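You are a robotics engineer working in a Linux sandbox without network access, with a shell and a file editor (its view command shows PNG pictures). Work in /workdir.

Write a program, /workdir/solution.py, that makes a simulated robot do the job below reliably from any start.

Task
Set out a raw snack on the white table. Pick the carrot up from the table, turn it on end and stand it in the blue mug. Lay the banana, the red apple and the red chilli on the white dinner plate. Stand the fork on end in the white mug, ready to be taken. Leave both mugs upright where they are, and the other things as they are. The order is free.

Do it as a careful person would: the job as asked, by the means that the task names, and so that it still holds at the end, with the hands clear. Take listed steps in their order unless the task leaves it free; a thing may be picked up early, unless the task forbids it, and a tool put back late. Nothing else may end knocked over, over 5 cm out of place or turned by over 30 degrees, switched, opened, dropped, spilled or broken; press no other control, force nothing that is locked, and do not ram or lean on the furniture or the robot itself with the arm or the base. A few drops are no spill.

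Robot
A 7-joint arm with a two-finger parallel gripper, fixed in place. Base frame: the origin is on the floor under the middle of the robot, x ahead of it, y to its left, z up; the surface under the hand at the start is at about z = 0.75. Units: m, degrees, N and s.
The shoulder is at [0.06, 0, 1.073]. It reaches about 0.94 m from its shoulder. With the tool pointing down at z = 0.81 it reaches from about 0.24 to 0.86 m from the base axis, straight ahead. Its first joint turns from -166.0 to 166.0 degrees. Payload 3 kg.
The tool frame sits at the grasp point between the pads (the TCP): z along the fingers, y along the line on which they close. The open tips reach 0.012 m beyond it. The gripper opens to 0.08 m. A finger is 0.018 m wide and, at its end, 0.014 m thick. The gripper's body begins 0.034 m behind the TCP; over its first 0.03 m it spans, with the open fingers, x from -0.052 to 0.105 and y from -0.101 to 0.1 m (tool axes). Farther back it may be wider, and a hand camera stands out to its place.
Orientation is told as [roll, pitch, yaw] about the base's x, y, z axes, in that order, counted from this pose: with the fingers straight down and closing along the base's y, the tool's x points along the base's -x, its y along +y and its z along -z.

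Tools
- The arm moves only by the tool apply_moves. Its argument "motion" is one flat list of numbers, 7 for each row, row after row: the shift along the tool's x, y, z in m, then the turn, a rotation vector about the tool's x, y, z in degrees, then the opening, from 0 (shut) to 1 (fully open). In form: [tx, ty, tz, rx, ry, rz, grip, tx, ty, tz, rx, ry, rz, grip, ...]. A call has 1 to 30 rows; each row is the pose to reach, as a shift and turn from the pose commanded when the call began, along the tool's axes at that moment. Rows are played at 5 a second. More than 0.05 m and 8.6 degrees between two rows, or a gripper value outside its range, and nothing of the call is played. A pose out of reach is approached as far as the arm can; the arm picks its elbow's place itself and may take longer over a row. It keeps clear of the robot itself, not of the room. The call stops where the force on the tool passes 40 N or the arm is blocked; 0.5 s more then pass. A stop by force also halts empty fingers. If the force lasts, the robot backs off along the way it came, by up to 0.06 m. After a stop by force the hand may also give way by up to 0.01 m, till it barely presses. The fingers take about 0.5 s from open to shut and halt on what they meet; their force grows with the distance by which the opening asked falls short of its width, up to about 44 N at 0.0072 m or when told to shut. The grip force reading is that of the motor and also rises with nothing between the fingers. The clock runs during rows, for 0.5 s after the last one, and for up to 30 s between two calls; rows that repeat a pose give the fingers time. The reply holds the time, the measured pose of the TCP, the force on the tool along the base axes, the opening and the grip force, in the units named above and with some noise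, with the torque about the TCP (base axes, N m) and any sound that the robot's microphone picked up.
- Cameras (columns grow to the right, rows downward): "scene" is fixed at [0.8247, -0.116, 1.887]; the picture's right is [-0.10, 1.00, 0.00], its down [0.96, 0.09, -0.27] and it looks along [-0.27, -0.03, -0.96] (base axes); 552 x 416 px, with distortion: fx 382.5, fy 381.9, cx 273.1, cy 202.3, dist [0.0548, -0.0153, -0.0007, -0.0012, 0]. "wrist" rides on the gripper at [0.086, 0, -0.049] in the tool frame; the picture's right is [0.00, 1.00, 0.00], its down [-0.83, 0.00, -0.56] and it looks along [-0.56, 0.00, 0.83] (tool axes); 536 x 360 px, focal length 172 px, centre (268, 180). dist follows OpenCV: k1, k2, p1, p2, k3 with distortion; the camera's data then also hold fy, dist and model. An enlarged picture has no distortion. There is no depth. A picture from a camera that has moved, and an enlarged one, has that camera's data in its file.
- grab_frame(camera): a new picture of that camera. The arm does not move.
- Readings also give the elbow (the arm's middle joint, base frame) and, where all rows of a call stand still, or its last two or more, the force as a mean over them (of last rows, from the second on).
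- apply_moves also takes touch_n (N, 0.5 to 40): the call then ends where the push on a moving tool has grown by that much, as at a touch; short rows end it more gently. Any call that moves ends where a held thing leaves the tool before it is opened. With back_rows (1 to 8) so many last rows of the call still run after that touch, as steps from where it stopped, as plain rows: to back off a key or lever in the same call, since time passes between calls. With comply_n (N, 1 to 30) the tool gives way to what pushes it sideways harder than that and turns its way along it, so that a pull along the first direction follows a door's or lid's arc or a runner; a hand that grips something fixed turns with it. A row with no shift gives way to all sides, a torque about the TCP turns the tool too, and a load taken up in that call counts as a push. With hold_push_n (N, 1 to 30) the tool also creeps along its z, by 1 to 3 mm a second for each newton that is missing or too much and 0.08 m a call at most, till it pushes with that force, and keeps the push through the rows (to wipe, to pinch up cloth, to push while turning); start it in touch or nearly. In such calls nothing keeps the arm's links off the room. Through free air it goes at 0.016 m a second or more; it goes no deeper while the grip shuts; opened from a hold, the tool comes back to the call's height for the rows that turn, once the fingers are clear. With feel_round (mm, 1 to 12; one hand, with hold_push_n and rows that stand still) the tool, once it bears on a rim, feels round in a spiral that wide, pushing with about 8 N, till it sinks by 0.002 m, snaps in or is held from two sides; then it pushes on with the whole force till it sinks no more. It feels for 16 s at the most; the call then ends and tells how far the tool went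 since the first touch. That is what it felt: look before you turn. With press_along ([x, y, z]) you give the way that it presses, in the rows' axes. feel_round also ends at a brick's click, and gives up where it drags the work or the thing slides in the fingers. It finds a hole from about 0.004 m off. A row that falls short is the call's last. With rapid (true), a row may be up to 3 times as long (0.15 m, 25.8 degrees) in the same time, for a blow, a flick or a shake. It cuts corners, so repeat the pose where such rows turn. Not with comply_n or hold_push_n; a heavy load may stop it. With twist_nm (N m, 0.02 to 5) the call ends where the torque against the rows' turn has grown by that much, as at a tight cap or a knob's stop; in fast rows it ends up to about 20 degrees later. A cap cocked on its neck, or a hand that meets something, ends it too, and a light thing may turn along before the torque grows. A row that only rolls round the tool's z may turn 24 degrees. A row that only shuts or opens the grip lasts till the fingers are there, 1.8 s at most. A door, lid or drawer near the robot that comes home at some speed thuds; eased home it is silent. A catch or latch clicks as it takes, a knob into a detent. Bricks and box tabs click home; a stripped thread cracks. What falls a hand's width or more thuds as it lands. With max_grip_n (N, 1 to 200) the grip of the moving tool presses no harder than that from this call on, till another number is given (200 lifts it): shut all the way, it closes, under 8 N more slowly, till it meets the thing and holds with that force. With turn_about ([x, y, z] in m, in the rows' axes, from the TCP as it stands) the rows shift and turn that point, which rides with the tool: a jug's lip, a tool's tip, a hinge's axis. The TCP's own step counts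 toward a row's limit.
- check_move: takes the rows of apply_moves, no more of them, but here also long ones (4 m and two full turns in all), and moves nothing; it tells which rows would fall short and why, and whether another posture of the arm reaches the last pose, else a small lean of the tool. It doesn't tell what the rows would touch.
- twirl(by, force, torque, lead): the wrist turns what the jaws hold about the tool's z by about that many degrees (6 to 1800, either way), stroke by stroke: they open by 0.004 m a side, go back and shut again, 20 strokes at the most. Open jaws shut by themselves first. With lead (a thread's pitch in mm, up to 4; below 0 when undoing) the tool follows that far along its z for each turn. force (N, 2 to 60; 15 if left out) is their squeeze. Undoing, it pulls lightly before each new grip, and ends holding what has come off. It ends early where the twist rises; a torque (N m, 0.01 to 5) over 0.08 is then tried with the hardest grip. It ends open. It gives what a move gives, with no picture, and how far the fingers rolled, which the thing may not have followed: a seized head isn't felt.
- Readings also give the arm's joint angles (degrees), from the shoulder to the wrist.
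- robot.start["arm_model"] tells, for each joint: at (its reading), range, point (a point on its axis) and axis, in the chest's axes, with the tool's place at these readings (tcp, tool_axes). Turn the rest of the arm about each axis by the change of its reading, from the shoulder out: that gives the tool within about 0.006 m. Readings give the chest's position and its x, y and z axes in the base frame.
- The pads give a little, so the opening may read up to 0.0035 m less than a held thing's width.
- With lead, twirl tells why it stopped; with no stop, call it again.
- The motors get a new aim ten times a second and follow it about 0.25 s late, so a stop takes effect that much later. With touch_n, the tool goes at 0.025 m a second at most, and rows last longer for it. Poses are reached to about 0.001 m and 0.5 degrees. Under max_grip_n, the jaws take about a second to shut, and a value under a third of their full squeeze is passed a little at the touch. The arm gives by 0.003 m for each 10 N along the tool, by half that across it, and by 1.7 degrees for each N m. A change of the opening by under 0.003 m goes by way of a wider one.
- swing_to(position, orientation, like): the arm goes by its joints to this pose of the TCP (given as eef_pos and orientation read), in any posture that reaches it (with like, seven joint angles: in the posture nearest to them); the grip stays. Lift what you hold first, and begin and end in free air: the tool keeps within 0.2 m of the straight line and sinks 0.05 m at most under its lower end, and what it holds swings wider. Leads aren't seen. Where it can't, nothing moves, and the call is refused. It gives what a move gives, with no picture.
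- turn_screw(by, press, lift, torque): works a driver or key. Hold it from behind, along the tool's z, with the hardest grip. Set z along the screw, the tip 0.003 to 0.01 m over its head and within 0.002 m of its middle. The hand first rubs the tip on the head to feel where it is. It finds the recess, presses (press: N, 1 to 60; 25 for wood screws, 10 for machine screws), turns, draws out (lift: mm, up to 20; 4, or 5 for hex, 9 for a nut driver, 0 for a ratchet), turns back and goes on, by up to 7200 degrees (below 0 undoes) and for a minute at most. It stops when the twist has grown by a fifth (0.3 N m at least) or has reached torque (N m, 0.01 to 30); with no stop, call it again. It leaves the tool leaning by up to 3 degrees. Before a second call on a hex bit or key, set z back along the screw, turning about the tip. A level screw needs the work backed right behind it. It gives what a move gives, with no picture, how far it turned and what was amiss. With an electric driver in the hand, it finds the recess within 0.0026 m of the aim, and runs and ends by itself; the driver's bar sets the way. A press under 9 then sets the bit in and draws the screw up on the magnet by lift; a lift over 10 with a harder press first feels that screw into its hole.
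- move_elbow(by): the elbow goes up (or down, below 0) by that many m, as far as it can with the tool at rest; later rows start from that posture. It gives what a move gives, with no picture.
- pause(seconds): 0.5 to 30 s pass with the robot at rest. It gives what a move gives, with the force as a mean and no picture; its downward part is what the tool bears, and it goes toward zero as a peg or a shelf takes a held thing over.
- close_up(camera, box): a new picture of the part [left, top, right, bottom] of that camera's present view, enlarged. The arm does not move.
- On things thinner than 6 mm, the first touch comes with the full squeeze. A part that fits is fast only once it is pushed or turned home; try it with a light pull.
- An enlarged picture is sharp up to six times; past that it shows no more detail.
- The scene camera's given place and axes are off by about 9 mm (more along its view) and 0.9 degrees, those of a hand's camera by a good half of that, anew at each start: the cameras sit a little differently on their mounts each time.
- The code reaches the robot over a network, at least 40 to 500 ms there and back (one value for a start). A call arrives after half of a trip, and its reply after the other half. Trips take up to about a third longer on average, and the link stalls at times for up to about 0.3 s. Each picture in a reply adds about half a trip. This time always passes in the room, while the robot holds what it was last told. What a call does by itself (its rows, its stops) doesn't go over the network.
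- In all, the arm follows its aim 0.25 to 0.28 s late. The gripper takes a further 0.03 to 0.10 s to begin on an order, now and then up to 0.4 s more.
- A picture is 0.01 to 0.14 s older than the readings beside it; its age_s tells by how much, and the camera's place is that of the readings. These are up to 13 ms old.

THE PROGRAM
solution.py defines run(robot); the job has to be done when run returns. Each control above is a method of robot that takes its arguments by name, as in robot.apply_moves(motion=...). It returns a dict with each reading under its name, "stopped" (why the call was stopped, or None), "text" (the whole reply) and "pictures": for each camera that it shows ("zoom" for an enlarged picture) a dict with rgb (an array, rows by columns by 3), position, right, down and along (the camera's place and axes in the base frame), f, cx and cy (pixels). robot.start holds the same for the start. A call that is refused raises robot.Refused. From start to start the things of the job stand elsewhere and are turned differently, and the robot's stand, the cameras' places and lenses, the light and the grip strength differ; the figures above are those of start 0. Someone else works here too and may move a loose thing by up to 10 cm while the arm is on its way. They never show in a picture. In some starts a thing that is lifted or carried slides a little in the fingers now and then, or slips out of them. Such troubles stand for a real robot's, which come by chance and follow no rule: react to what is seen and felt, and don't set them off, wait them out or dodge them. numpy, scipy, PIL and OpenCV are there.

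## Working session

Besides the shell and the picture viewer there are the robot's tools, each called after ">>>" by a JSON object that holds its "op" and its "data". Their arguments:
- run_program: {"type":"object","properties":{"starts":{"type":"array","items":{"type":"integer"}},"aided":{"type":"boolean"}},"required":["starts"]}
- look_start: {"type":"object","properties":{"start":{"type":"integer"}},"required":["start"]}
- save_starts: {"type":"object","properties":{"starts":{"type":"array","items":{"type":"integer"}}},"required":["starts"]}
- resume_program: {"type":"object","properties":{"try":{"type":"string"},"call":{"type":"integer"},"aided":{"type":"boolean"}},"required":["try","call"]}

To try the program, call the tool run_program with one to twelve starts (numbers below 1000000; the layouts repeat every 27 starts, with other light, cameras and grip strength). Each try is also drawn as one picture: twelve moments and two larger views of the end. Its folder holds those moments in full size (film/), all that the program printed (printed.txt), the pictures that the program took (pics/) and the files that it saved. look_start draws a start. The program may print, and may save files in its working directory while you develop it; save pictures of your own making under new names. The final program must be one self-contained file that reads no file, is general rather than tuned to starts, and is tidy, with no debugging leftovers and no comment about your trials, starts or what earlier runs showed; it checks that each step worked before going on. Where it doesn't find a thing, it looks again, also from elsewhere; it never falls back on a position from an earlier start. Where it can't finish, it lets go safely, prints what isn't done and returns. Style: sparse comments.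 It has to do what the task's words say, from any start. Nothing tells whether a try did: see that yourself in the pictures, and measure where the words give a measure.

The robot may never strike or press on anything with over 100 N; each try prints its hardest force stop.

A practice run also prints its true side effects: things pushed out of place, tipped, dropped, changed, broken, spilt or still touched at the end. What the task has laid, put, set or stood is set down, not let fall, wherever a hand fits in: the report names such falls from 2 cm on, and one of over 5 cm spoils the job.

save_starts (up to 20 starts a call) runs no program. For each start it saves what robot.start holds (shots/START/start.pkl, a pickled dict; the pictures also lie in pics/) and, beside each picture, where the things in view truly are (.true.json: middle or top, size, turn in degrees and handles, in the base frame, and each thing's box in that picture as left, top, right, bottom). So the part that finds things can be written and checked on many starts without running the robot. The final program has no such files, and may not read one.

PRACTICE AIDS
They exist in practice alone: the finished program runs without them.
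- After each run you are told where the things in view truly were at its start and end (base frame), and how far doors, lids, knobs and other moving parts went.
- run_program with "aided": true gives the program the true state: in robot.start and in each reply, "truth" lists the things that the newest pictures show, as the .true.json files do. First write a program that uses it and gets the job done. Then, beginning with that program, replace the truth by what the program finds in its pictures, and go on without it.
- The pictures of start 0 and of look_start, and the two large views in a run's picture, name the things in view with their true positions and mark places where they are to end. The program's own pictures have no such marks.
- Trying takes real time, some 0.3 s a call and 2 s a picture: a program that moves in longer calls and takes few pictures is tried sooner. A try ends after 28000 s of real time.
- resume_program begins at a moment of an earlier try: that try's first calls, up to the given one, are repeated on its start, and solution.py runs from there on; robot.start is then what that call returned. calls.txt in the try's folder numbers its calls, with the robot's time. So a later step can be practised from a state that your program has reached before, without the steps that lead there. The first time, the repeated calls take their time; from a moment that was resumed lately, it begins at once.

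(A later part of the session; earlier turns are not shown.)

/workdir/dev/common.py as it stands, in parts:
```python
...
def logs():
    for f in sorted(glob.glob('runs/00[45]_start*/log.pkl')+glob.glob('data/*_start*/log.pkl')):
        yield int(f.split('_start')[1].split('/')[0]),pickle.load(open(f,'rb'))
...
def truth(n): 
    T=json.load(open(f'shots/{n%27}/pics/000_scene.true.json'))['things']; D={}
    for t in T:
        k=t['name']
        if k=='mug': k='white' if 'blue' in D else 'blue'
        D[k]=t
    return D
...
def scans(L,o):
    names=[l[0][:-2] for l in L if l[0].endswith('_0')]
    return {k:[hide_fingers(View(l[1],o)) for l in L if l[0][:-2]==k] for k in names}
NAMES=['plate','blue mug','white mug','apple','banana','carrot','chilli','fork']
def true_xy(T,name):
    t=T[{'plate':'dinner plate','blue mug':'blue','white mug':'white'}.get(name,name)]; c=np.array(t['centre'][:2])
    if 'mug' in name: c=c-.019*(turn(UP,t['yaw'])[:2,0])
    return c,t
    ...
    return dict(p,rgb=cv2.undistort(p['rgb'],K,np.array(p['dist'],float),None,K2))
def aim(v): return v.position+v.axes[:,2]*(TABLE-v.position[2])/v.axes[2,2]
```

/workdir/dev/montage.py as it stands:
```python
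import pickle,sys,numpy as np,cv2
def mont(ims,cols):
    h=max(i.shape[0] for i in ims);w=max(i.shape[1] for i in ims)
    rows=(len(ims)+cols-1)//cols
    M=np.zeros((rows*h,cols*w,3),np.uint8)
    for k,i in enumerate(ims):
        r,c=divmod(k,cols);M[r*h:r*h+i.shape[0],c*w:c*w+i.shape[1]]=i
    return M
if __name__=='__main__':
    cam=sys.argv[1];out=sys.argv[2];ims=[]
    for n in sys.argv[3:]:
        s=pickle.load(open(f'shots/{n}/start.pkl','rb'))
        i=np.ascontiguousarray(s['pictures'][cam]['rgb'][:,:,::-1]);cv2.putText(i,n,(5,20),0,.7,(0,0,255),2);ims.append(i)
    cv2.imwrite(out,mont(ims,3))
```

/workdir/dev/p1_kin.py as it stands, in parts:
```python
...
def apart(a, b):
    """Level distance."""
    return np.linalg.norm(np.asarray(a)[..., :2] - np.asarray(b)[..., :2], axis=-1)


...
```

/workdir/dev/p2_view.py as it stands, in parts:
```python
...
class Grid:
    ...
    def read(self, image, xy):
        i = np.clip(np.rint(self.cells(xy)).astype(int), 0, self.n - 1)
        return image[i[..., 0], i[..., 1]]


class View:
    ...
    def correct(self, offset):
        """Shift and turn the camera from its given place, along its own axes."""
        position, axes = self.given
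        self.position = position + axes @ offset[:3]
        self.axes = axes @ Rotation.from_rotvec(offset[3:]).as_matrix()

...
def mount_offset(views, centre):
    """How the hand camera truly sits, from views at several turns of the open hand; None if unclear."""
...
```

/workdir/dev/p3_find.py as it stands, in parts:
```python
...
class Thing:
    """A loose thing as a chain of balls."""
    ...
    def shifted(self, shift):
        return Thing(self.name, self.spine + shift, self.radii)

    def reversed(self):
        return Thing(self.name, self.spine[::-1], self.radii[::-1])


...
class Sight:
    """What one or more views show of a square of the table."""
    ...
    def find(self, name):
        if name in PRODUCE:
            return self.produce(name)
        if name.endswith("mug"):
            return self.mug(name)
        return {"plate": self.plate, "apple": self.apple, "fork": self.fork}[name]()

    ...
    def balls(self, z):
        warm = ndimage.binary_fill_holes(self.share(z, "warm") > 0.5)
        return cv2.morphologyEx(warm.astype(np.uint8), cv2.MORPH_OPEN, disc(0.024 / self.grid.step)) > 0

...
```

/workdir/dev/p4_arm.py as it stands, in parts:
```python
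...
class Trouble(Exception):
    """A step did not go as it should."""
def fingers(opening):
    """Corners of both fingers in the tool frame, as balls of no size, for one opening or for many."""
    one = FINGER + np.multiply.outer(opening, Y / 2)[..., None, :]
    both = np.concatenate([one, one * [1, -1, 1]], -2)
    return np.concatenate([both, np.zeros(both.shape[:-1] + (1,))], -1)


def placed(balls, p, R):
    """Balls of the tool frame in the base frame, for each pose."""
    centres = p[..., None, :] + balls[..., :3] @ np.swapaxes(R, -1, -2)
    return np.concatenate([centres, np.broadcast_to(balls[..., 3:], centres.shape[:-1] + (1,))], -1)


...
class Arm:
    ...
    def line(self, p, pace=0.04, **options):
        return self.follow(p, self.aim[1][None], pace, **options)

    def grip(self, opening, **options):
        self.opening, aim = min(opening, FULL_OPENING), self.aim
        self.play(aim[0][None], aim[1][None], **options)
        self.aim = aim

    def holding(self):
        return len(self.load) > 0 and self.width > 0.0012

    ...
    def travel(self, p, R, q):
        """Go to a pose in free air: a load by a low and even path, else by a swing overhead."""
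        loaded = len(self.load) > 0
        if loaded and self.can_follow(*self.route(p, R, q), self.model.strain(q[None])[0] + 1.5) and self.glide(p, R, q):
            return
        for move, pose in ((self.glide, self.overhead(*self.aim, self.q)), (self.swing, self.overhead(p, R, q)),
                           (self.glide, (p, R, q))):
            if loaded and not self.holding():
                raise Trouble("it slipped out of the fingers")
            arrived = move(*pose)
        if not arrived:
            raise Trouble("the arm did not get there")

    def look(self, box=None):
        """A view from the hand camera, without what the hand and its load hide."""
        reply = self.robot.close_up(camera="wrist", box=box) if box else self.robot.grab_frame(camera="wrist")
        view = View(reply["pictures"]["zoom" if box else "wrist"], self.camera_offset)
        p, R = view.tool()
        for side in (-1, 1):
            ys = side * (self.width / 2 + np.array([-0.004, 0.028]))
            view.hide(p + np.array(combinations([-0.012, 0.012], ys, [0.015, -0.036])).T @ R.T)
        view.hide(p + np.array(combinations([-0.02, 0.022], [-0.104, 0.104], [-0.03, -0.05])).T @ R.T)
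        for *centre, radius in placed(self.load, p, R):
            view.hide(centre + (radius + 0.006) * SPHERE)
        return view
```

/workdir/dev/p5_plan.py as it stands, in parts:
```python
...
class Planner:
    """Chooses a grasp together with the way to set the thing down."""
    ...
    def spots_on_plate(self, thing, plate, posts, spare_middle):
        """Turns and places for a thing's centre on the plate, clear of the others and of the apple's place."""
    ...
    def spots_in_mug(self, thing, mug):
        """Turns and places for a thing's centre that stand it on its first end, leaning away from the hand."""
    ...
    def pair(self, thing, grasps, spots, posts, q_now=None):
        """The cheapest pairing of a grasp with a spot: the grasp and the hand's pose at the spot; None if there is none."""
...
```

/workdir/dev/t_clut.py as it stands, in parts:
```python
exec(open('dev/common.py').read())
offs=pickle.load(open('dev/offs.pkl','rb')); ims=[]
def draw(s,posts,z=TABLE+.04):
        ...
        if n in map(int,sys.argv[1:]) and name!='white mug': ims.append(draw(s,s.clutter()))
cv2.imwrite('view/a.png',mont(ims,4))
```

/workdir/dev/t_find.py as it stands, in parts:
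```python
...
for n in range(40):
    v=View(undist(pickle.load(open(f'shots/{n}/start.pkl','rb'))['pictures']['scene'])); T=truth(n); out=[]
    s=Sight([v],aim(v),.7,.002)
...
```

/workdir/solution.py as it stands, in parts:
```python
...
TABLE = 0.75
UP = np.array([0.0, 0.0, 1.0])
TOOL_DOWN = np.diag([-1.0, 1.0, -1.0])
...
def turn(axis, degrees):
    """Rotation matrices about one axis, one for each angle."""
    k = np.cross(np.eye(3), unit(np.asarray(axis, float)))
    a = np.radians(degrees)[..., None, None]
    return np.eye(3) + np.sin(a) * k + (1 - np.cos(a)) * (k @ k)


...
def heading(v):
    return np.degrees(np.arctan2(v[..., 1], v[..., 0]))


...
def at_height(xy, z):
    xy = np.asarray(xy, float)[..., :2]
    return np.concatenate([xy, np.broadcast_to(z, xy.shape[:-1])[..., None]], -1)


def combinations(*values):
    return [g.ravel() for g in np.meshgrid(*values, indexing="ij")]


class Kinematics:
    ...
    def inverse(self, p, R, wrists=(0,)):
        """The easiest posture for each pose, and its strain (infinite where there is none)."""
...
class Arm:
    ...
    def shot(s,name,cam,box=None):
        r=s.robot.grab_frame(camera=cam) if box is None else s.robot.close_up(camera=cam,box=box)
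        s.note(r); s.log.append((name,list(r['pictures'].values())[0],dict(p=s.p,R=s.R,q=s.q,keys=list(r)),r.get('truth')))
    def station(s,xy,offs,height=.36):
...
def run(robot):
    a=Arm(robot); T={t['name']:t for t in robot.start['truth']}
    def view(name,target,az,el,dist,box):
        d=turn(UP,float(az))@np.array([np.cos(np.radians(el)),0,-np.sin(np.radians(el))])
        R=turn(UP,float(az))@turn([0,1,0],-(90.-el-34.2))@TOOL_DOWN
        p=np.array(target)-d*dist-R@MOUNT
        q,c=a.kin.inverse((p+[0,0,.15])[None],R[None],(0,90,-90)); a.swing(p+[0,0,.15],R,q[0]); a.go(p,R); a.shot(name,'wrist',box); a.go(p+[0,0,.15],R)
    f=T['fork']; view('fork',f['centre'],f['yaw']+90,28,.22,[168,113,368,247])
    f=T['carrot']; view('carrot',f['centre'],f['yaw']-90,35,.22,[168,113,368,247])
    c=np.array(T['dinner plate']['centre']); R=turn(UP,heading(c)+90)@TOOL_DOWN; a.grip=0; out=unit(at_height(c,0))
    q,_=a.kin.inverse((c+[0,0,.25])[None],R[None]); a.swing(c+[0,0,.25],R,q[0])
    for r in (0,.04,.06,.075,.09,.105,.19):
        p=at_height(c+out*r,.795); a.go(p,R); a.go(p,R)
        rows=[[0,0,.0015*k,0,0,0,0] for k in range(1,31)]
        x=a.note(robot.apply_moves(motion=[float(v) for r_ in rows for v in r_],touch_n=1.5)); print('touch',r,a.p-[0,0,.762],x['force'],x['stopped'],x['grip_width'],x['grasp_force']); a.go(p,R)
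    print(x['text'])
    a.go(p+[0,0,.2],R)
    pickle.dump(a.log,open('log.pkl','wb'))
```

```bash
cd /workdir; cat > dev/p6_job.py <<'E'


# ---------------------------------------------------------------- the job

GOALS = {"banana": "plate", "chilli": "plate", "apple": "plate", "carrot": "blue mug", "fork": "white mug"}
NAMES = ["plate", "blue mug", "white mug", *GOALS]
SQUEEZE = {"banana": 25, "chilli": 20, "apple": 30, "carrot": 40, "fork": 40}
SCAN_BOX, SCAN_HEIGHT = [89, 0, 447, 240], 0.39
SCAN_TILT = 23.0  # from the tool's z to the middle of the scan box
SCAN_STEPS = 0.06 * turn(UP, np.array([90.0, 210, 330]))[:, :, 0]
TRIES = 5


class Table:
    """What is known of the things on the table."""

    def __init__(self):
        self.known, self.standing, self.clutter = {}, {}, {}

    def floor(self, points):
        return self.known["plate"].floor(points) if "plate" in self.known else np.full(points.shape[:-1], TABLE)

    def ceiling(self, balls):
        level = np.full(balls.shape[:-1], TABLE + 0.125)
        for x, y, core, top, _ in self.tall_posts():
            level = np.where(apart(balls, [x, y]) < balls[..., 3] + core + 0.04, np.maximum(level, top + 0.025), level)
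        return level

    def tall_posts(self):
        return np.array([[*self.known[mug].centre[:2], 0.06, top, 0] for mug, top in self.standing.items()]).reshape(-1, 5)

    def posts(self, near, without):
        things = [thing.posts() for name, thing in self.known.items() if name != without]
        return np.vstack([self.clutter[near], self.tall_posts(), *things])

    def record(self, thing):
        if isinstance(thing, Thing):
            thing = thing.shifted((np.median(self.floor(thing.spine)) - TABLE) * UP)
        self.known[thing.name] = thing

    def study(self, sight, name):
        """Take in a scan that was aimed at one thing; that thing, or None."""
        for other, old in list(self.known.items()):
            if other != name and apart(old.centre, sight.grid.centre) < 0.2 and other != "fork":
                new = sight.find(other)
                if new and (isinstance(new, Thing) or apart(new.centre, old.centre) > 0.012):
                    self.record(new)
        found = sight.find(name)
        if found is None:
            return None
        self.record(found)
        clutter = sight.clutter()
        own = np.vstack([thing.posts() for thing in self.known.values()])
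        inside = apart(clutter[:, None], own[None]) < own[:, 2] + own[:, 4] + 0.006
        self.clutter[name] = clutter[~inside.any(1)]
        return self.known[name]


class Job:
    def __init__(self, robot):
        self.robot, self.table = robot, Table()
        self.arm = Arm(robot, self.table.ceiling)
        self.planner = Planner(self.arm.model, self.table.floor, [])
        scene = robot.start["pictures"]["scene"]
        self.middle = scene["position"] + np.array(scene["along"]) * (TABLE - scene["position"][2]) / scene["along"][2]
        self.last_scan = None

    def survey(self):
        """Take wide views of the table, calibrate the hand camera with them, and note what they show."""
        arm, centre = self.arm, self.middle * min(1, 0.6 / np.linalg.norm(self.middle[:2]))
        yaw, tilt = np.array([[0.0, -60, -60, 60, 60], [34, 34, 4, 4, 34]])
        R = turn(UP, heading(centre) + 90 + yaw) @ TOOL_DOWN @ turn(Y, tilt)
        shifts = [[0, 0, 0], [0.06, 0.05, 0], [-0.06, 0.05, 0.04], [0.05, -0.07, 0], [-0.05, -0.05, 0.04]]
        p = at_height(centre, TABLE + 0.38) + shifts - R @ CAMERA_PLACE
        views = []
        for pose in zip(p, R, arm.model.inverse(p, R)[0]):
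            arm.travel(*pose)
            views.append(arm.look())
        offset = mount_offset(views, centre)
        if offset is not None:
            arm.camera_offset = offset
        for view in views:
            view.correct(arm.camera_offset)
        sight = Sight(views, self.middle, 0.6, 0.002)
        for thing in filter(None, map(sight.find, NAMES)):
            self.table.record(thing)

    def scan(self, xy):
        """Three views from above a place, with the hand turned the way that is easiest for the arm."""
        arm = self.arm
        yaw, lean = combinations(np.arange(0.0, 360, 30), [0.0, 12, 24, 36])
        R = turn(np.cross(at_height(xy - arm.model.shoulder, 0), UP), lean) @ turn(UP, yaw) @ TOOL_DOWN @ turn(Y, SCAN_TILT)
        sight = R @ turn(Y, -SCAN_TILT)[:, 2]
        p = at_height(xy, TABLE) + sight * SCAN_HEIGHT / sight[:, 2:] - R @ CAMERA_PLACE
        q, strain = map(np.array, zip(*[arm.model.inverse(p + step, R) for step in SCAN_STEPS]))
        cost = (lean / 8 + strain.mean(0) + np.abs(q[0] - arm.q).max(1) / 100 + np.abs(np.diff(q, axis=0)).max((0, 2)) / 50)
        k, views = cost.argmin(), []
        if not np.isfinite(cost[k]):
            raise Trouble("it is out of reach")
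        arm.travel(p[k] + SCAN_STEPS[0], R[k], q[0, k])
        for step in SCAN_STEPS:
            if views:
                arm.line(p[k] + step)
            views.append(arm.look(SCAN_BOX))
        return Sight(views, xy, 0.27)

    def guesses(self, name):
        if name in self.table.known:
            yield self.table.known[name].centre

    def locate(self, name):
        if self.last_scan == name:
            return self.table.known[name]
        for xy in self.guesses(name):
            self.sight = self.scan(xy)
            found = self.table.study(self.sight, name)
            if found:
                self.last_scan = name
                return found
        raise Trouble(f"the {name} is nowhere to be seen")

    def spots(self, thing, goal):
        if goal.name != "plate":
            return self.planner.spots_in_mug(thing, goal)
        spare_middle = thing.name != "apple" and not self.on_plate("apple")
        return self.planner.spots_on_plate(thing, goal, self.table.posts("plate", thing.name), spare_middle)

    def plan(self, thing, goal):
        plans = []
        for way, extra in ((thing, 0), (thing.reversed(), 2.0))[:2 if thing.name == "carrot" else 1]:
            grasps = self.planner.grasps(way, goal.name != "plate", self.table.posts(thing.name, thing.name))
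            if len(grasps.cost):
                end = self.planner.pair(way, grasps, self.spots(way, goal), self.table.posts(goal.name, thing.name))
                if end is not None:
                    plans.append((end.cost + extra, way, grasps[end.grasp], end))
        if not plans:
            raise Trouble("no way was found to move it")
        return min(plans, key=lambda plan: plan[0])[1:]

    def pick(self, thing, grasp):
        arm = self.arm
        arm.travel(grasp.p + HOVER * UP, grasp.R, grasp.q)
        seen = Sight([arm.look()], thing.centre, 0.2, 0.001).find(thing.name)
        self.seen = seen
        arm.grip(grasp.opening)
        if not arm.line(grasp.p, 0.01, touch_n=4):
            self.planner.failures.append((grasp.p, grasp.R))
            raise Trouble("the hand met something on its way down")
        arm.grip(0, max_grip_n=SQUEEZE[thing.name])
        arm.load = np.column_stack([(thing.spine - grasp.p) @ grasp.squared, thing.radii])
        arm.line(grasp.p + HOVER * UP, 0.02)
        if not arm.holding():
            raise Trouble("the fingers did not get hold of it")
        del self.table.known[thing.name]
        arm.look()

    def set_down(self, thing, goal, end):
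        arm = self.arm
        arm.travel(end.p + HOVER * UP, end.R, end.q)
        if not arm.holding():
            raise Trouble("it slipped out of the fingers")
        arm.look()
        opening = arm.width + 0.016
        tips = placed(fingers(opening), end.p, end.R)
        lowest = max(-0.005, (self.table.floor(tips) + 0.001 - tips[:, 2]).max())
        if goal.name != "plate":
            lowest = -0.008
        arm.line(end.p + 0.02 * UP, 0.01, touch_n=3) and arm.line(end.p + lowest * UP, 0.002, touch_n=1.5)
        if not arm.holding():
            raise Trouble("it slipped out of the fingers")
        arm.look()
        if arm.p[2] > end.p[2] + 0.015:
            raise Trouble("it met something on its way down")
        lying = placed(arm.load, arm.p, arm.R)
        arm.grip(opening)
        arm.load = NO_LOAD
        if goal.name == "plate":
            self.table.known[thing.name] = Thing(thing.name, lying[:, :3], thing.radii)
        else:
            self.table.standing[goal.name] = lying[:, 2].max() + 0.015
            arm.line(arm.aim[0] - 0.05 * arm.aim[1][:, 2], 0.01)
        arm.line(arm.aim[0] + HOVER * UP, 0.02)
        arm.grip(FULL_OPENING)

    def let_go(self):
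        arm = self.arm
        arm.load = NO_LOAD
        arm.grip(max(arm.opening, arm.width + 0.016))
        arm.line(at_height(arm.p, max(arm.p[2], TABLE + 0.14)), 0.02)
        arm.grip(FULL_OPENING)

    def on_plate(self, name):
        known = self.table.known
        return name in known and apart(known[name].centre, known["plate"].centre) < 0.095

    def in_place(self, name):
        return self.on_plate(name) if GOALS[name] == "plate" else GOALS[name] in self.table.standing

    def settle(self, name):
        """Bring a thing to its place, until a look shows it there."""
        for _ in range(TRIES):
            try:
                goal = self.locate(GOALS[name])
                if self.in_place(name):
                    return True
                thing = self.locate(name)
                self.last_scan = None
                thing, grasp, end = self.plan(thing, goal)
                self.pick(thing, grasp)
                self.set_down(thing, goal, end)
            except Trouble as trouble:
                print(f"{name}: {trouble}")
                self.table.known.setdefault(name, thing)
                self.let_go()
        return False

    def run(self):
        self.survey()
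        for name in ("white mug", "blue mug"):
            self.locate(name)
        for name in GOALS:
            self.settle(name)


def run(robot):
    Job(robot).run()
E
cat > dev/debug.py <<'E'


import pickle as _pk, time as _tm, traceback as _tb, builtins as _bi
_out = []
def print(*a):
    with open('dbg.txt', 'a') as f: _bi.print(*a, file=f)
class _Proxy:
    def __init__(s, r): s.r = r; s.start = r.start; s.Refused = r.Refused; s.log = [('start', {}, r.start, '')]; s.t = 0; s.tag = ''
    def __getattr__(s, name):
        def call(**kw):
            try: rep = getattr(s.r, name)(**kw)
            except s.Refused as e:
                print('   REFUSED', name, e); s.log.append((name, kw, str(e), s.tag)); raise
            s.log.append((name, kw, dict(rep), s.tag)); s.t = rep.get('time', s.t)
            if rep.get('stopped'): print(f'   [{len(s.log)-1}] t={s.t} STOP {rep["stopped"]} p={rep["eef_pos"]} w={rep["grip_width"]} F={rep["force"]}')
            if 'sound' in rep['text'] or 'heard' in rep['text']: print(f'   [{len(s.log)-1}] t={s.t} SOUND', [l for l in rep['text'].split('\n') if 'sound' in l or 'heard' in l])
            return rep
        return call
def _wrap(cls, name, show=None):
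    f = getattr(cls, name)
    def g(self, *a, **k):
        old = _px.tag; _px.tag = old + '/' + name; t0 = _tm.process_time()
        try: r = f(self, *a, **k)
        finally: _px.tag = old
        if show: print(f'[{len(_px.log)-1}] t={_px.t:.0f} cpu={_tm.process_time()-t0:.1f} {name}', show(self, r, *a))
        return r
    setattr(cls, name, g)
def _r(x, n=3): return np.round(np.asarray(x, float), n).tolist()
def _tilt(R): return round(float(np.degrees(np.arccos(-R[2, 2]))))
exec(_HOOKS)
_run = run
def run(robot):
    global _px
    _px = _Proxy(robot)
    try: _run(_px)
    except Exception: print(_tb.format_exc()); _bi.print('CRASH', _tb.format_exc()[-300:])
    finally:
        if not getattr(robot, 'replay', False): _pk.dump(_px.log, open('log.pkl', 'wb'))
E
cat > dev/hooks.py <<'E'
_wrap(Job,'survey',lambda s,r:(_r(s.arm.camera_offset*1000,1),[n for n in NAMES if n not in s.table.known]))
_wrap(Job,'scan')
_wrap(Job,'locate',lambda s,r,n:(n,_r(r.centre)))
_wrap(Job,'plan',lambda s,r,t,g:(t.name,'rev' if r[0] is not t else '','grasp',_r(r[1].cost,1),_r(r[1].p),'tilt',_tilt(r[1].R),'open',_r(r[1].opening),_r(r[1].q,0),'end',_r(r[2].cost,1),_r(r[2].p),_tilt(r[2].R),_r(r[2].q,0)))
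_wrap(Job,'pick',lambda s,r,t,g:(t.name,'w',s.arm.width,_r(g.width),'seen',None if s.seen is None else _r((s.seen.centre-t.centre)@g.R*1000,1)))
_wrap(Job,'set_down',lambda s,r,t,g,e:t.name)
_wrap(Arm,'swing'); _wrap(Arm,'glide'); _wrap(Arm,'line'); _wrap(Arm,'grip')
E
cat > dev/build.sh <<'E'
#!/bin/bash
cd /workdir
if [ "$1" = final ]; then cat dev/p[1-6]_*.py > solution.py
else (cat dev/p[1-6]_*.py; echo; echo "_HOOKS = r'''"; cat dev/hooks.py; echo "'''"; cat dev/debug.py) > solution.py; fi
python3 -c "import ast;ast.parse(open('/workdir/solution.py').read())"; wc -l solution.py
E
chmod +x dev/build.sh; dev/build.sh
cat > dev/t_plan.py <<'E'
exec(open('dev/common.py').read())
for _p in sorted(glob.glob('dev/p[4-6]*.py')): exec(open(_p).read())
offs=pickle.load(open('dev/offs.pkl','rb'))
def _r(x, n=3): return np.round(np.asarray(x, float), n).tolist()
def _tilt(R): return round(float(np.degrees(np.arccos(-R[2, 2]))))
for n,L in logs():
    if n not in map(int,sys.argv[1:]): continue
    S=scans(L,offs[n]); T=truth(n); keys=list(S)
    job=Job(SimpleNamespace(start=pickle.load(open(f'shots/{n}/start.pkl','rb'))))
    SS={name:Sight(S[k],true_xy(T,name)[0],.27) for name,k in zip(['carrot','blue mug','banana','plate','apple','chilli','fork','white mug'],keys)}
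    for name in NAMES: job.table.record(SS[name].find(name))
    for name in NAMES: job.table.study(SS[name],name)
    for name,g in GOALS.items():
        t0=time.time(); t=job.table.known[name]
        try: w,gr,e=job.plan(t,job.table.known[g])
        except Trouble as x: print(n,name,x); continue
        print(n,name,'rev' if w is not t else '','grasp',_r(gr.cost,1),_r(gr.p),'tilt',_tilt(gr.R),'grp',gr.group,'open',_r(gr.opening),'end',_r(e.cost,1),_r(e.p-at_height(job.table.known[g].centre,0)),_tilt(e.R),[int(x) for x in e.q],round(time.time()-t0,1))
        ly=placed(np.column_stack([(w.spine-gr.p)@gr.squared,w.radii]),e.p,e.R)
        if g=='plate': job.table.known[name]=Thing(name,ly[:,:3],w.radii)
        else: job.table.standing[g]=ly[:,2].max()+.015; del job.table.known[name]
E
python3 dev/t_plan.py 0 11
```

```text
1188 solution.py
0 banana  grasp 1.4 [0.719, 0.03, 0.765] tilt 7 grp -7.0 open 0.057 end 4.6 [0.036, -0.054, 0.785] 7 [15, -1, -1, 153, 7, 22, -32] 0.9
0 chilli  grasp 3.4 [0.891, 0.1, 0.767] tilt 28 grp 180028.0 open 0.042 end 6.3 [-0.055, 0.009, 0.773] 28 [31, 0, 3, 149, -30, 51, -33] 1.0
0 apple  grasp 0.0 [0.639, -0.447, 0.788] tilt 0 grp 2000.0 open 0.08 end 0.7 [-0.002, 0.007, 0.799] 0 [23, -4, 0, 151, 0, 32, 45] 0.6
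0 carrot  grasp 2.7 [0.353, -0.161, 0.77] tilt 22 grp 179979.0 open 0.053 end 3.7 [-0.017, -0.01, 0.879] 52 [2, 26, 0, 96, -17, 106, -24] 2.2
0 fork  grasp 2.4 [0.347, -0.212, 0.767] tilt 42 grp 42.0 open 0.032 end 3.9 [0.024, -0.014, 0.891] 43 [-15, 14, -10, 131, 7, -8, -2] 1.7
11 banana  grasp 1.7 [0.58, -0.23, 0.766] tilt 21 grp 180021.0 open 0.056 end 5.7 [-0.061, -0.022, 0.785] 21 [-21, 55, 0, 63, -19, 47, -125] 1.1
11 chilli  grasp 1.7 [0.418, -0.451, 0.766] tilt 21 grp -21.0 open 0.037 end 6.9 [-0.007, 0.053, 0.784] 21 [-18, 58, 0, 60, 3, 40, -8] 0.9
11 apple  grasp 1.0 [0.575, 0.223, 0.787] tilt 30 grp 970.0 open 0.08 end 9.6 [-0.002, -0.001, 0.798] 30 [-23, 64, 0, 49, 25, 45, -53] 0.6
11 carrot rev grasp 5.0 [0.884, -0.057, 0.766] tilt 14 grp 14.0 open 0.039 end 6.7 [-0.0, 0.025, 0.888] 61 [-20, 44, 2, 72, 53, 90, -121] 0.9
11 fork  grasp 5.8 [0.842, 0.252, 0.769] tilt 28 grp 179972.0 open 0.031 end 6.9 [0.012, -0.022, 0.881] 57 [24, 46, -16, 73, -55, 51, -74] 0.9
```

>>> {"op": "run_program", "data": {"starts": [0], "aided": true}}

```text
start 0: the program ran to its end; ended at 536 s after 264 calls; force stops 0; side effects: none; picture: runs/007_start0/film.png
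truly, at the start (base frame, m): carrot middle [0.397, -0.149, 0.766], turned -167.0 degrees; mug middle [0.549, -0.046, 0.797], turned -164.0 degrees; banana middle [0.745, 0.042, 0.766]; dinner plate middle [0.45, 0.16, 0.762], turned 0.0 degrees; apple middle [0.639, -0.445, 0.783], turned 43.0 degrees; chilli middle [0.906, 0.099, 0.759], turned -60.0 degrees; fork middle [0.376, -0.214, 0.761], turned -4.0 degrees; mug middle [0.596, -0.279, 0.797], turned 163.0 degrees; potato middle [0.35, -0.599, 0.774], turned 0.0 degrees
truly, at the end (base frame, m): carrot middle [0.562, -0.045, 0.833], turned -141.0 degrees; mug middle [0.549, -0.046, 0.797], turned -164.0 degrees; banana middle [0.495, 0.13, 0.773]; dinner plate middle [0.45, 0.16, 0.762], turned 0.0 degrees; apple middle [0.449, 0.159, 0.789], turned 58.0 degrees; chilli middle [0.401, 0.157, 0.765], turned -108.0 degrees; fork middle [0.586, -0.307, 0.839], turned 29.0 degrees; mug middle [0.59, -0.284, 0.797], turned 162.0 degrees; onion middle [0.83, -0.4, 0.789], turned 10.0 degrees; takeout bowl middle [0.819, -0.092, 0.785], turned 0.0 degrees; paper cup middle [0.97, -0.38, 0.806], turned 0.0 degrees
truly, parts that move: clamp release lever turns from 0 (shut) to 20 (open) degrees: -0 at the start, -0 to -0 on the way, -0 at the end; clamp jaw slides from -27 (shut) to 30 (open) mm: -0.8 at the start, -0.8 to -0.8 on the way, -0.8 at the end
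```

```bash
cd /workdir; cat runs/007_start0/dbg.txt; ls runs/007_start0 runs/007_start0/film; ls runs/007_start0/pics | wc -l; du -sh runs/007_start0
```

```text
[10] t=17 cpu=7.8 survey ([1.1, -1.6, 13.1, 6.4, -1.8, -14.9], [])
[16] t=32 cpu=2.4 locate ('white mug', [0.613, -0.284, 0.845])
[22] t=41 cpu=2.0 locate ('blue mug', [0.566, -0.041, 0.845])
[28] t=52 cpu=2.1 locate ('plate', [0.45, 0.16, 0.775])
[34] t=62 cpu=2.9 locate ('banana', [0.746, 0.04, 0.766])
[34] t=62 cpu=1.3 plan ('banana', '', 'grasp', 1.4, [0.719, 0.03, 0.765], 'tilt', 7, 'open', 0.055, [3.0, 30.0, -0.0, 108.0, -2.0, 35.0, 10.0], 'end', 4.6, [0.486, 0.105, 0.784], 7, [15.0, -1.0, -1.0, 153.0, 8.0, 22.0, -32.0])
[42] t=85 cpu=0.3 pick ('banana', 'w', 0.026, 0.033, 'seen', [-4.0, 2.0, -0.7])
[50] t=104 cpu=0.2 set_down banana
[57] t=114 cpu=2.5 locate ('plate', [0.45, 0.16, 0.775])
[57] t=114 cpu=0.0 locate ('plate', [0.45, 0.16, 0.775])
[63] t=125 cpu=2.2 locate ('chilli', [0.901, 0.098, 0.757])
[63] t=125 cpu=1.3 plan ('chilli', '', 'grasp', 3.4, [0.892, 0.1, 0.767], 'tilt', 28, 'open', 0.042, [9.0, 58.0, -1.0, 64.0, -26.0, 38.0, -125.0], 'end', 6.1, [0.395, 0.167, 0.773], 28, [31.0, -0.0, 4.0, 150.0, -31.0, 51.0, -34.0])
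[71] t=146 cpu=0.3 pick ('chilli', 'w', 0.0166, 0.015, 'seen', [0.2, -0.5, 0.0])
[79] t=166 cpu=0.3 set_down chilli
[86] t=175 cpu=2.4 locate ('plate', [0.45, 0.159, 0.775])
[86] t=175 cpu=0.0 locate ('plate', [0.45, 0.159, 0.775])
[92] t=188 cpu=2.3 locate ('apple', [0.639, -0.447, 0.783])
[92] t=188 cpu=0.9 plan ('apple', '', 'grasp', 0.0, [0.639, -0.447, 0.788], 'tilt', 0, 'open', 0.08, [-38.0, 43.0, -0.0, 80.0, -0.0, 57.0, -0.0], 'end', 0.6, [0.45, 0.159, 0.799], 0, [23.0, -5.0, -1.0, 152.0, -0.0, 33.0, 45.0])
[100] t=209 cpu=0.3 pick ('apple', 'w', 0.0728, 0.075, 'seen', [-4.3, -0.0, 0.0])
   [105] t=226.3 STOP stopped in row 14: the force on the tool changed by as much as was asked; the commanded pose now lies on the row's line, as far along as the tool got p=[0.4502, 0.1592, 0.7943] w=0.0728 F=[0.2, 0.6, -2.0]
[109] t=232 cpu=0.3 set_down apple
[116] t=241 cpu=3.0 locate ('plate', [0.449, 0.159, 0.775])
[122] t=251 cpu=2.6 locate ('blue mug', [0.566, -0.042, 0.845])
[128] t=261 cpu=2.1 locate ('carrot', [0.372, -0.156, 0.763])
[128] t=261 cpu=2.2 plan ('carrot', '', 'grasp', 2.7, [0.353, -0.161, 0.77], 'tilt', 22, 'open', 0.052, [-29.0, -14.0, 2.0, 170.0, 60.0, 21.0, -96.0], 'end', 3.7, [0.55, -0.051, 0.879], 53, [3.0, 27.0, -1.0, 96.0, -18.0, 107.0, -23.0])
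[136] t=283 cpu=0.3 pick ('carrot', 'w', 0.0289, 0.03, 'seen', [2.2, 0.7, -0.3])
   [140] t=297.3 STOP stopped in row 10: the force on the tool changed by as much as was asked; the commanded pose now lies on the row's line, as far along as the tool got p=[0.5495, -0.0516, 0.8838] w=0.0284 F=[-0.7, -0.4, 0.0]
[145] t=306 cpu=0.3 set_down carrot
carrot: the blue mug is nowhere to be seen
carrot: the blue mug is nowhere to be seen
carrot: the blue mug is nowhere to be seen
carrot: the blue mug is nowhere to be seen
[187] t=363 cpu=2.8 locate ('white mug', [0.613, -0.285, 0.845])
[193] t=373 cpu=4.1 locate ('fork', [0.414, -0.215, 0.758])
[193] t=373 cpu=2.7 plan ('fork', '', 'grasp', 4.6, [0.357, -0.213, 0.767], 'tilt', 28, 'open', 0.021, [-39.0, -7.0, 10.0, 163.0, 95.0, 13.0, -119.0], 'end', 6.0, [0.587, -0.292, 0.879], 57, [-17.0, 48.0, -1.0, 63.0, -30.0, 117.0, -35.0])
   [200] t=396.7 STOP stopped in row 7: the held thing left the tool; the commanded pose is now the measured one p=[0.3566, -0.2134, 0.8595] w=0.0 F=[0.8, -0.7, -0.5]
fork: the fingers did not get hold of it
[210] t=412 cpu=3.0 locate ('white mug', [0.613, -0.284, 0.845])
[216] t=425 cpu=3.8 locate ('fork', [0.412, -0.215, 0.758])
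[216] t=425 cpu=1.7 plan ('fork', '', 'grasp', 4.3, [0.355, -0.215, 0.767], 'tilt', 28, 'open', 0.021, [-37.0, -7.0, 7.0, 163.0, 92.0, 15.0, -119.0], 'end', 5.7, [0.587, -0.291, 0.879], 57, [-17.0, 48.0, -1.0, 64.0, -30.0, 117.0, -35.0])
   [223] t=448.2 STOP stopped in row 7: the held thing left the tool; the commanded pose is now the measured one p=[0.3552, -0.2146, 0.8693] w=0.0001 F=[-1.1, -0.1, 0.7]
fork: the fingers did not get hold of it
[233] t=464 cpu=2.6 locate ('white mug', [0.613, -0.284, 0.845])
[239] t=475 cpu=3.7 locate ('fork', [0.405, -0.214, 0.758])
[239] t=475 cpu=1.5 plan ('fork', '', 'grasp', 3.6, [0.333, -0.217, 0.766], 'tilt', 21, 'open', 0.022, [-45.0, -10.0, 13.0, 167.0, 71.0, 15.0, -102.0], 'end', 4.9, [0.588, -0.299, 0.895], 64, [-14.0, 43.0, -2.0, 73.0, -43.0, 112.0, -44.0])
[247] t=498 cpu=1.1 pick ('fork', 'w', 0.0081, 0.01, 'seen', [11.3, 1.7, -4.4])
[257] t=525 cpu=0.6 set_down fork
[264] t=535 cpu=2.3 locate ('white mug', [0.607, -0.29, 0.845])
runs/007_start0:
calls.txt
dbg.txt
film
film.png
pics
printed.txt
solution.py

runs/007_start0/film:
00_0s.png
01_32s.png
02_53s.png
03_86s.png
04_114s.png
05_152s.png
06_182s.png
07_236s.png
08_300s.png
09_372s.png
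10_445s.png
11_536s.png
190
25M	runs/007_start0
```

View /workdir/runs/007_start0/film.png

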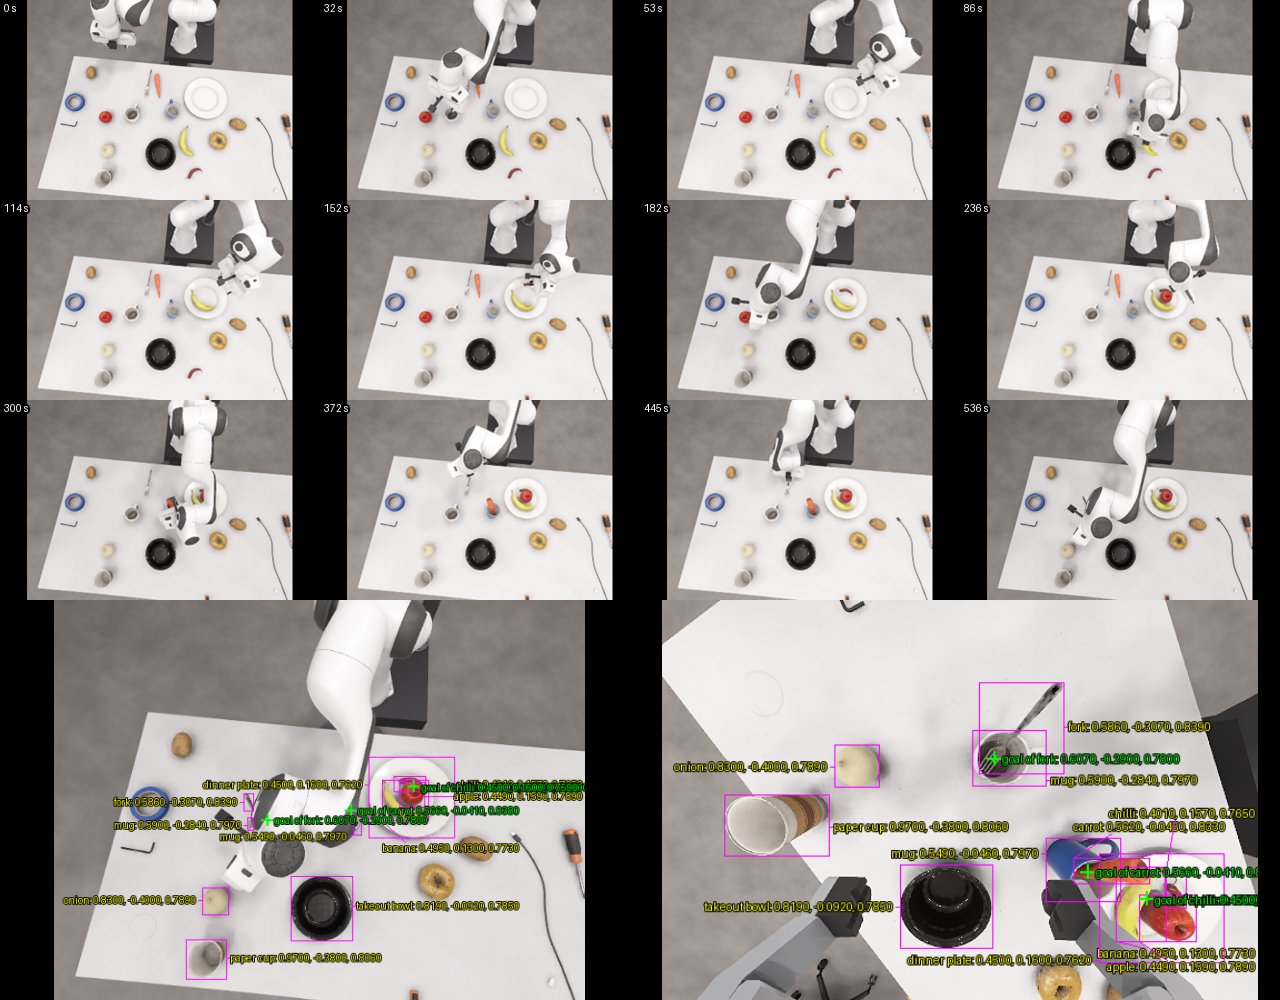

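```bash
cd /workdir; cat > dev/lg.py <<'E'
import pickle,sys,glob,numpy as np,cv2
sys.path.insert(0,'dev'); from montage import mont
def load(run): return pickle.load(open(glob.glob(f'runs/{run}*/log.pkl')[0] if '/' not in run else run+'/log.pkl','rb'))
if __name__=='__main__':
    mode,run=sys.argv[1:3]; L=load(run)
    if mode=='calls':
        for i in range(int(sys.argv[3]),min(len(L),int(sys.argv[4])+1)):
            n,kw,r,tag=L[i]
            if isinstance(r,str): print(i,n,r); continue
            print(i,n[:5],tag,len(kw.get('motion',[]))//7,*[r.get(k,'') for k in('time','eef_pos','grip_width','grasp_force','force','ft_torque')],(r.get('stopped') or '')[:50])
    if mode=='pics':
        idx=[int(a) for a in sys.argv[3:]] or [i for i,l in enumerate(L) if l[0]=='grab_frame' and 'survey' not in l[3]]
        ims=[]
        for i in idx:
            im=np.ascontiguousarray(list(L[i][2]['pictures'].values())[0]['rgb'][...,::-1]); cv2.putText(im,f'{i} {L[i][3]}',(5,16),0,.55,(0,0,255),2); ims.append(im)
        M=mont(ims,4 if len(ims)>6 else 3); s=min(1,1600/M.shape[1]); cv2.imwrite('view/a.png',cv2.resize(M,None,fx=s,fy=s,interpolation=cv2.INTER_AREA))
    if mode=='truth':
        for i in sys.argv[4:]:
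            for t in L[int(i)][2].get('truth',[]):
                if sys.argv[3] in t['name']: print(i,{k:v for k,v in t.items() if k not in('box','corners')})
E
python3 dev/lg.py calls 007 194 202;python3 dev/lg.py calls 007 217 224; python3 dev/lg.py calls 007 241 258; python3 dev/lg.py truth 007 fork 193 216 239 247 249 253 264;  python3 dev/lg.py truth 007 carrot 136 138 141 152 264; python3 dev/lg.py pics 007; tail -c 900 runs/007_start0/calls.txt; python3 -c "
import sys;sys.path.insert(0,'dev');from lg import *
L=load('007');print(L[200][2]['text'][:900])"
```

```text
_moves
226 453.0 s apply_moves
227 455.4 s apply_moves
228 458.9 s swing_to
229 459.5 s close_up
230 461.5 s apply_moves
231 462.0 s close_up
232 464.1 s apply_moves
233 464.6 s close_up
234 469.9 s swing_to
235 470.4 s close_up
236 472.4 s apply_moves
237 473.1 s close_up
238 475.2 s apply_moves
239 475.8 s close_up
240 483.1 s swing_to
241 485.1 s apply_moves
242 485.6 s grab_frame
243 488.3 s apply_moves
244 493.9 s apply_moves
245 495.3 s apply_moves
246 497.7 s apply_moves
247 498.3 s grab_frame
248 502.8 s apply_moves
249 506.8 s apply_moves
250 507.4 s grab_frame
251 512.4 s apply_moves
252 516.7 s apply_moves
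253 517.2 s grab_frame
254 518.9 s apply_moves
255 521.2 s apply_moves
256 523.6 s apply_moves
257 525.4 s apply_moves
258 527.2 s apply_moves
259 529.8 s swing_to
260 530.3 s close_up
261 532.4 s apply_moves
262 532.9 s close_up
263 535.1 s apply_moves
264 535.6 s close_upTraceback (most recent call last):
  File "/workdir/dev/lg.py", line 5, in <module>
    mode,run=sys.argv[1:3]; L=load(run)
                              ~~~~^^^^^
  File "/workdir/dev/lg.py", line 3, in load
    def load(run): return pickle.load(open(glob.glob(f'runs/{run}*/log.pkl')[0] if '/' not in run else run+'/log.pkl','rb'))
                                           ~~~~~~~~~~~~~~~~~~~~~~~~~~~~~~~~~^^^
IndexError: list index out of range
Traceback (most recent call last):
  File "/workdir/dev/lg.py", line 5, in <module>
    mode,run=sys.argv[1:3]; L=load(run)
                              ~~~~^^^^^
  File "/workdir/dev/lg.py", line 3, in load
    def load(run): return pickle.load(open(glob.glob(f'runs/{run}*/log.pkl')[0] if '/' not in run else run+'/log.pkl','rb'))
                                           ~~~~~~~~~~~~~~~~~~~~~~~~~~~~~~~~~^^^
IndexError: list index out of range
Traceback (most recent call last):
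  File "/workdir/dev/lg.py", line 5, in <module>
    mode,run=sys.argv[1:3]; L=load(run)
                              ~~~~^^^^^
  File "/workdir/dev/lg.py", line 3, in load
    def load(run): return pickle.load(open(glob.glob(f'runs/{run}*/log.pkl')[0] if '/' not in run else run+'/log.pkl','rb'))
                                           ~~~~~~~~~~~~~~~~~~~~~~~~~~~~~~~~~^^^
IndexError: list index out of range
Traceback (most recent call last):
  File "/workdir/dev/lg.py", line 5, in <module>
    mode,run=sys.argv[1:3]; L=load(run)
                              ~~~~^^^^^
  File "/workdir/dev/lg.py", line 3, in load
    def load(run): return pickle.load(open(glob.glob(f'runs/{run}*/log.pkl')[0] if '/' not in run else run+'/log.pkl','rb'))
                                           ~~~~~~~~~~~~~~~~~~~~~~~~~~~~~~~~~^^^
IndexError: list index out of range
Traceback (most recent call last):
  File "/workdir/dev/lg.py", line 5, in <module>
    mode,run=sys.argv[1:3]; L=load(run)
                              ~~~~^^^^^
  File "/workdir/dev/lg.py", line 3, in load
    def load(run): return pickle.load(open(glob.glob(f'runs/{run}*/log.pkl')[0] if '/' not in run else run+'/log.pkl','rb'))
                                           ~~~~~~~~~~~~~~~~~~~~~~~~~~~~~~~~~^^^
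IndexError: list index out of range
Traceback (most recent call last):
  File "/workdir/dev/lg.py", line 5, in <module>
    mode,run=sys.argv[1:3]; L=load(run)
                              ~~~~^^^^^
  File "/workdir/dev/lg.py", line 3, in load
    def load(run): return pickle.load(open(glob.glob(f'runs/{run}*/log.pkl')[0] if '/' not in run else run+'/log.pkl','rb'))
                                           ~~~~~~~~~~~~~~~~~~~~~~~~~~~~~~~~~^^^
IndexError: list index out of range
Traceback (most recent call last):
  File "<string>", line 3, in <module>
    L=load('007');print(L[200][2]['text'][:900])
  File "/workdir/dev/lg.py", line 3, in load
    def load(run): return pickle.load(open(glob.glob(f'runs/{run}*/log.pkl')[0] if '/' not in run else run+'/log.pkl','rb'))
                                           ~~~~~~~~~~~~~~~~~~~~~~~~~~~~~~~~~^^^
IndexError: list index out of range
```

View /workdir/view/a.png

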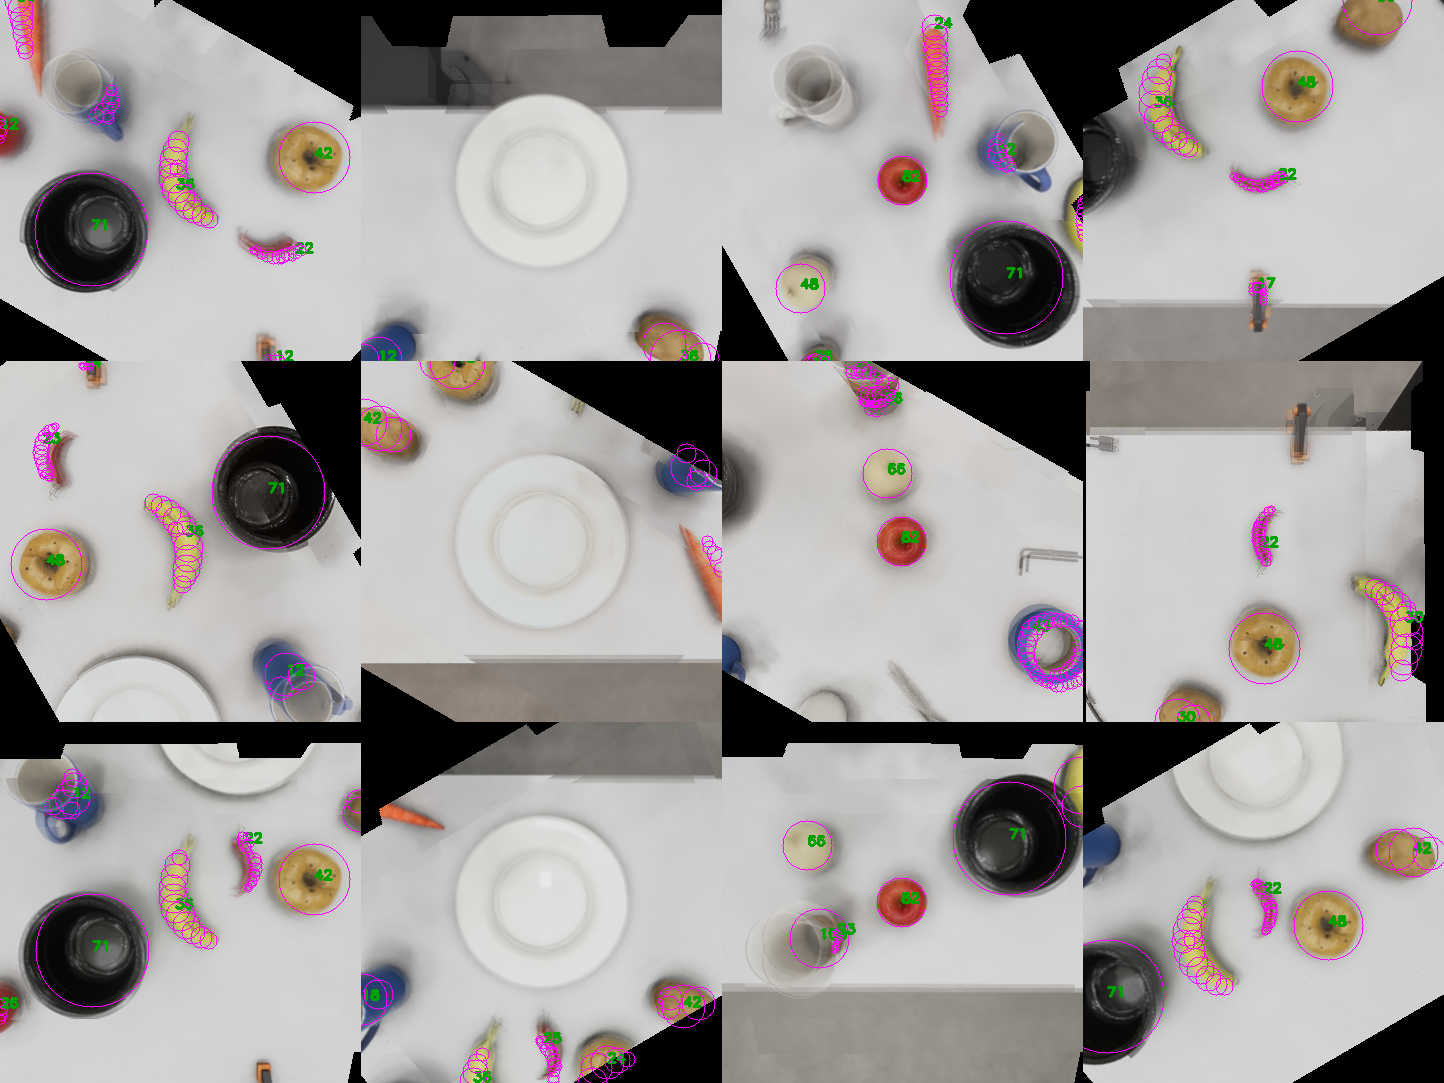

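```bash
cd /workdir; ls runs/007_start0/pics | head -12; cat runs/007_start0/printed.txt | tail -3; cat runs/007_start0/pics/*242*.json | head -c 1500; python3 - <<'E'
s=open('dev/debug.py').read()
s=s.replace("s.log.append((name, kw, dict(rep), s.tag))","s.log.append((name, kw, dict(rep, pictures={k: dict(v, rgb=None) for k, v in rep.get('pictures', {}).items()}), s.tag))")
open('dev/debug.py','w').write(s)
E
python3 - <<'E'
import sys,cv2,glob
sys.path.insert(0,'/workdir/dev'); from montage import mont
ims=[]
for f in sorted(glob.glob('/workdir/runs/007_start0/pics/*wrist.png')):
    n=int(f.split('/')[-1].split('_')[0])
    if n>12:
        im=cv2.imread(f); cv2.putText(im,str(n),(5,16),0,.6,(0,0,255),2); ims.append(im)
M=mont(ims,4); cv2.imwrite('/workdir/view/a.png',cv2.resize(M,None,fx=.75,fy=.75,interpolation=cv2.INTER_AREA))
E
```

```text
000_scene.json
000_scene.png
000_wrist.json
000_wrist.png
002_wrist.json
002_wrist.png
005_wrist.json
005_wrist.png
007_wrist.json
007_wrist.png
010_wrist.json
010_wrist.pngcat: 'runs/007_start0/pics/*242*.json': No such file or directory
```

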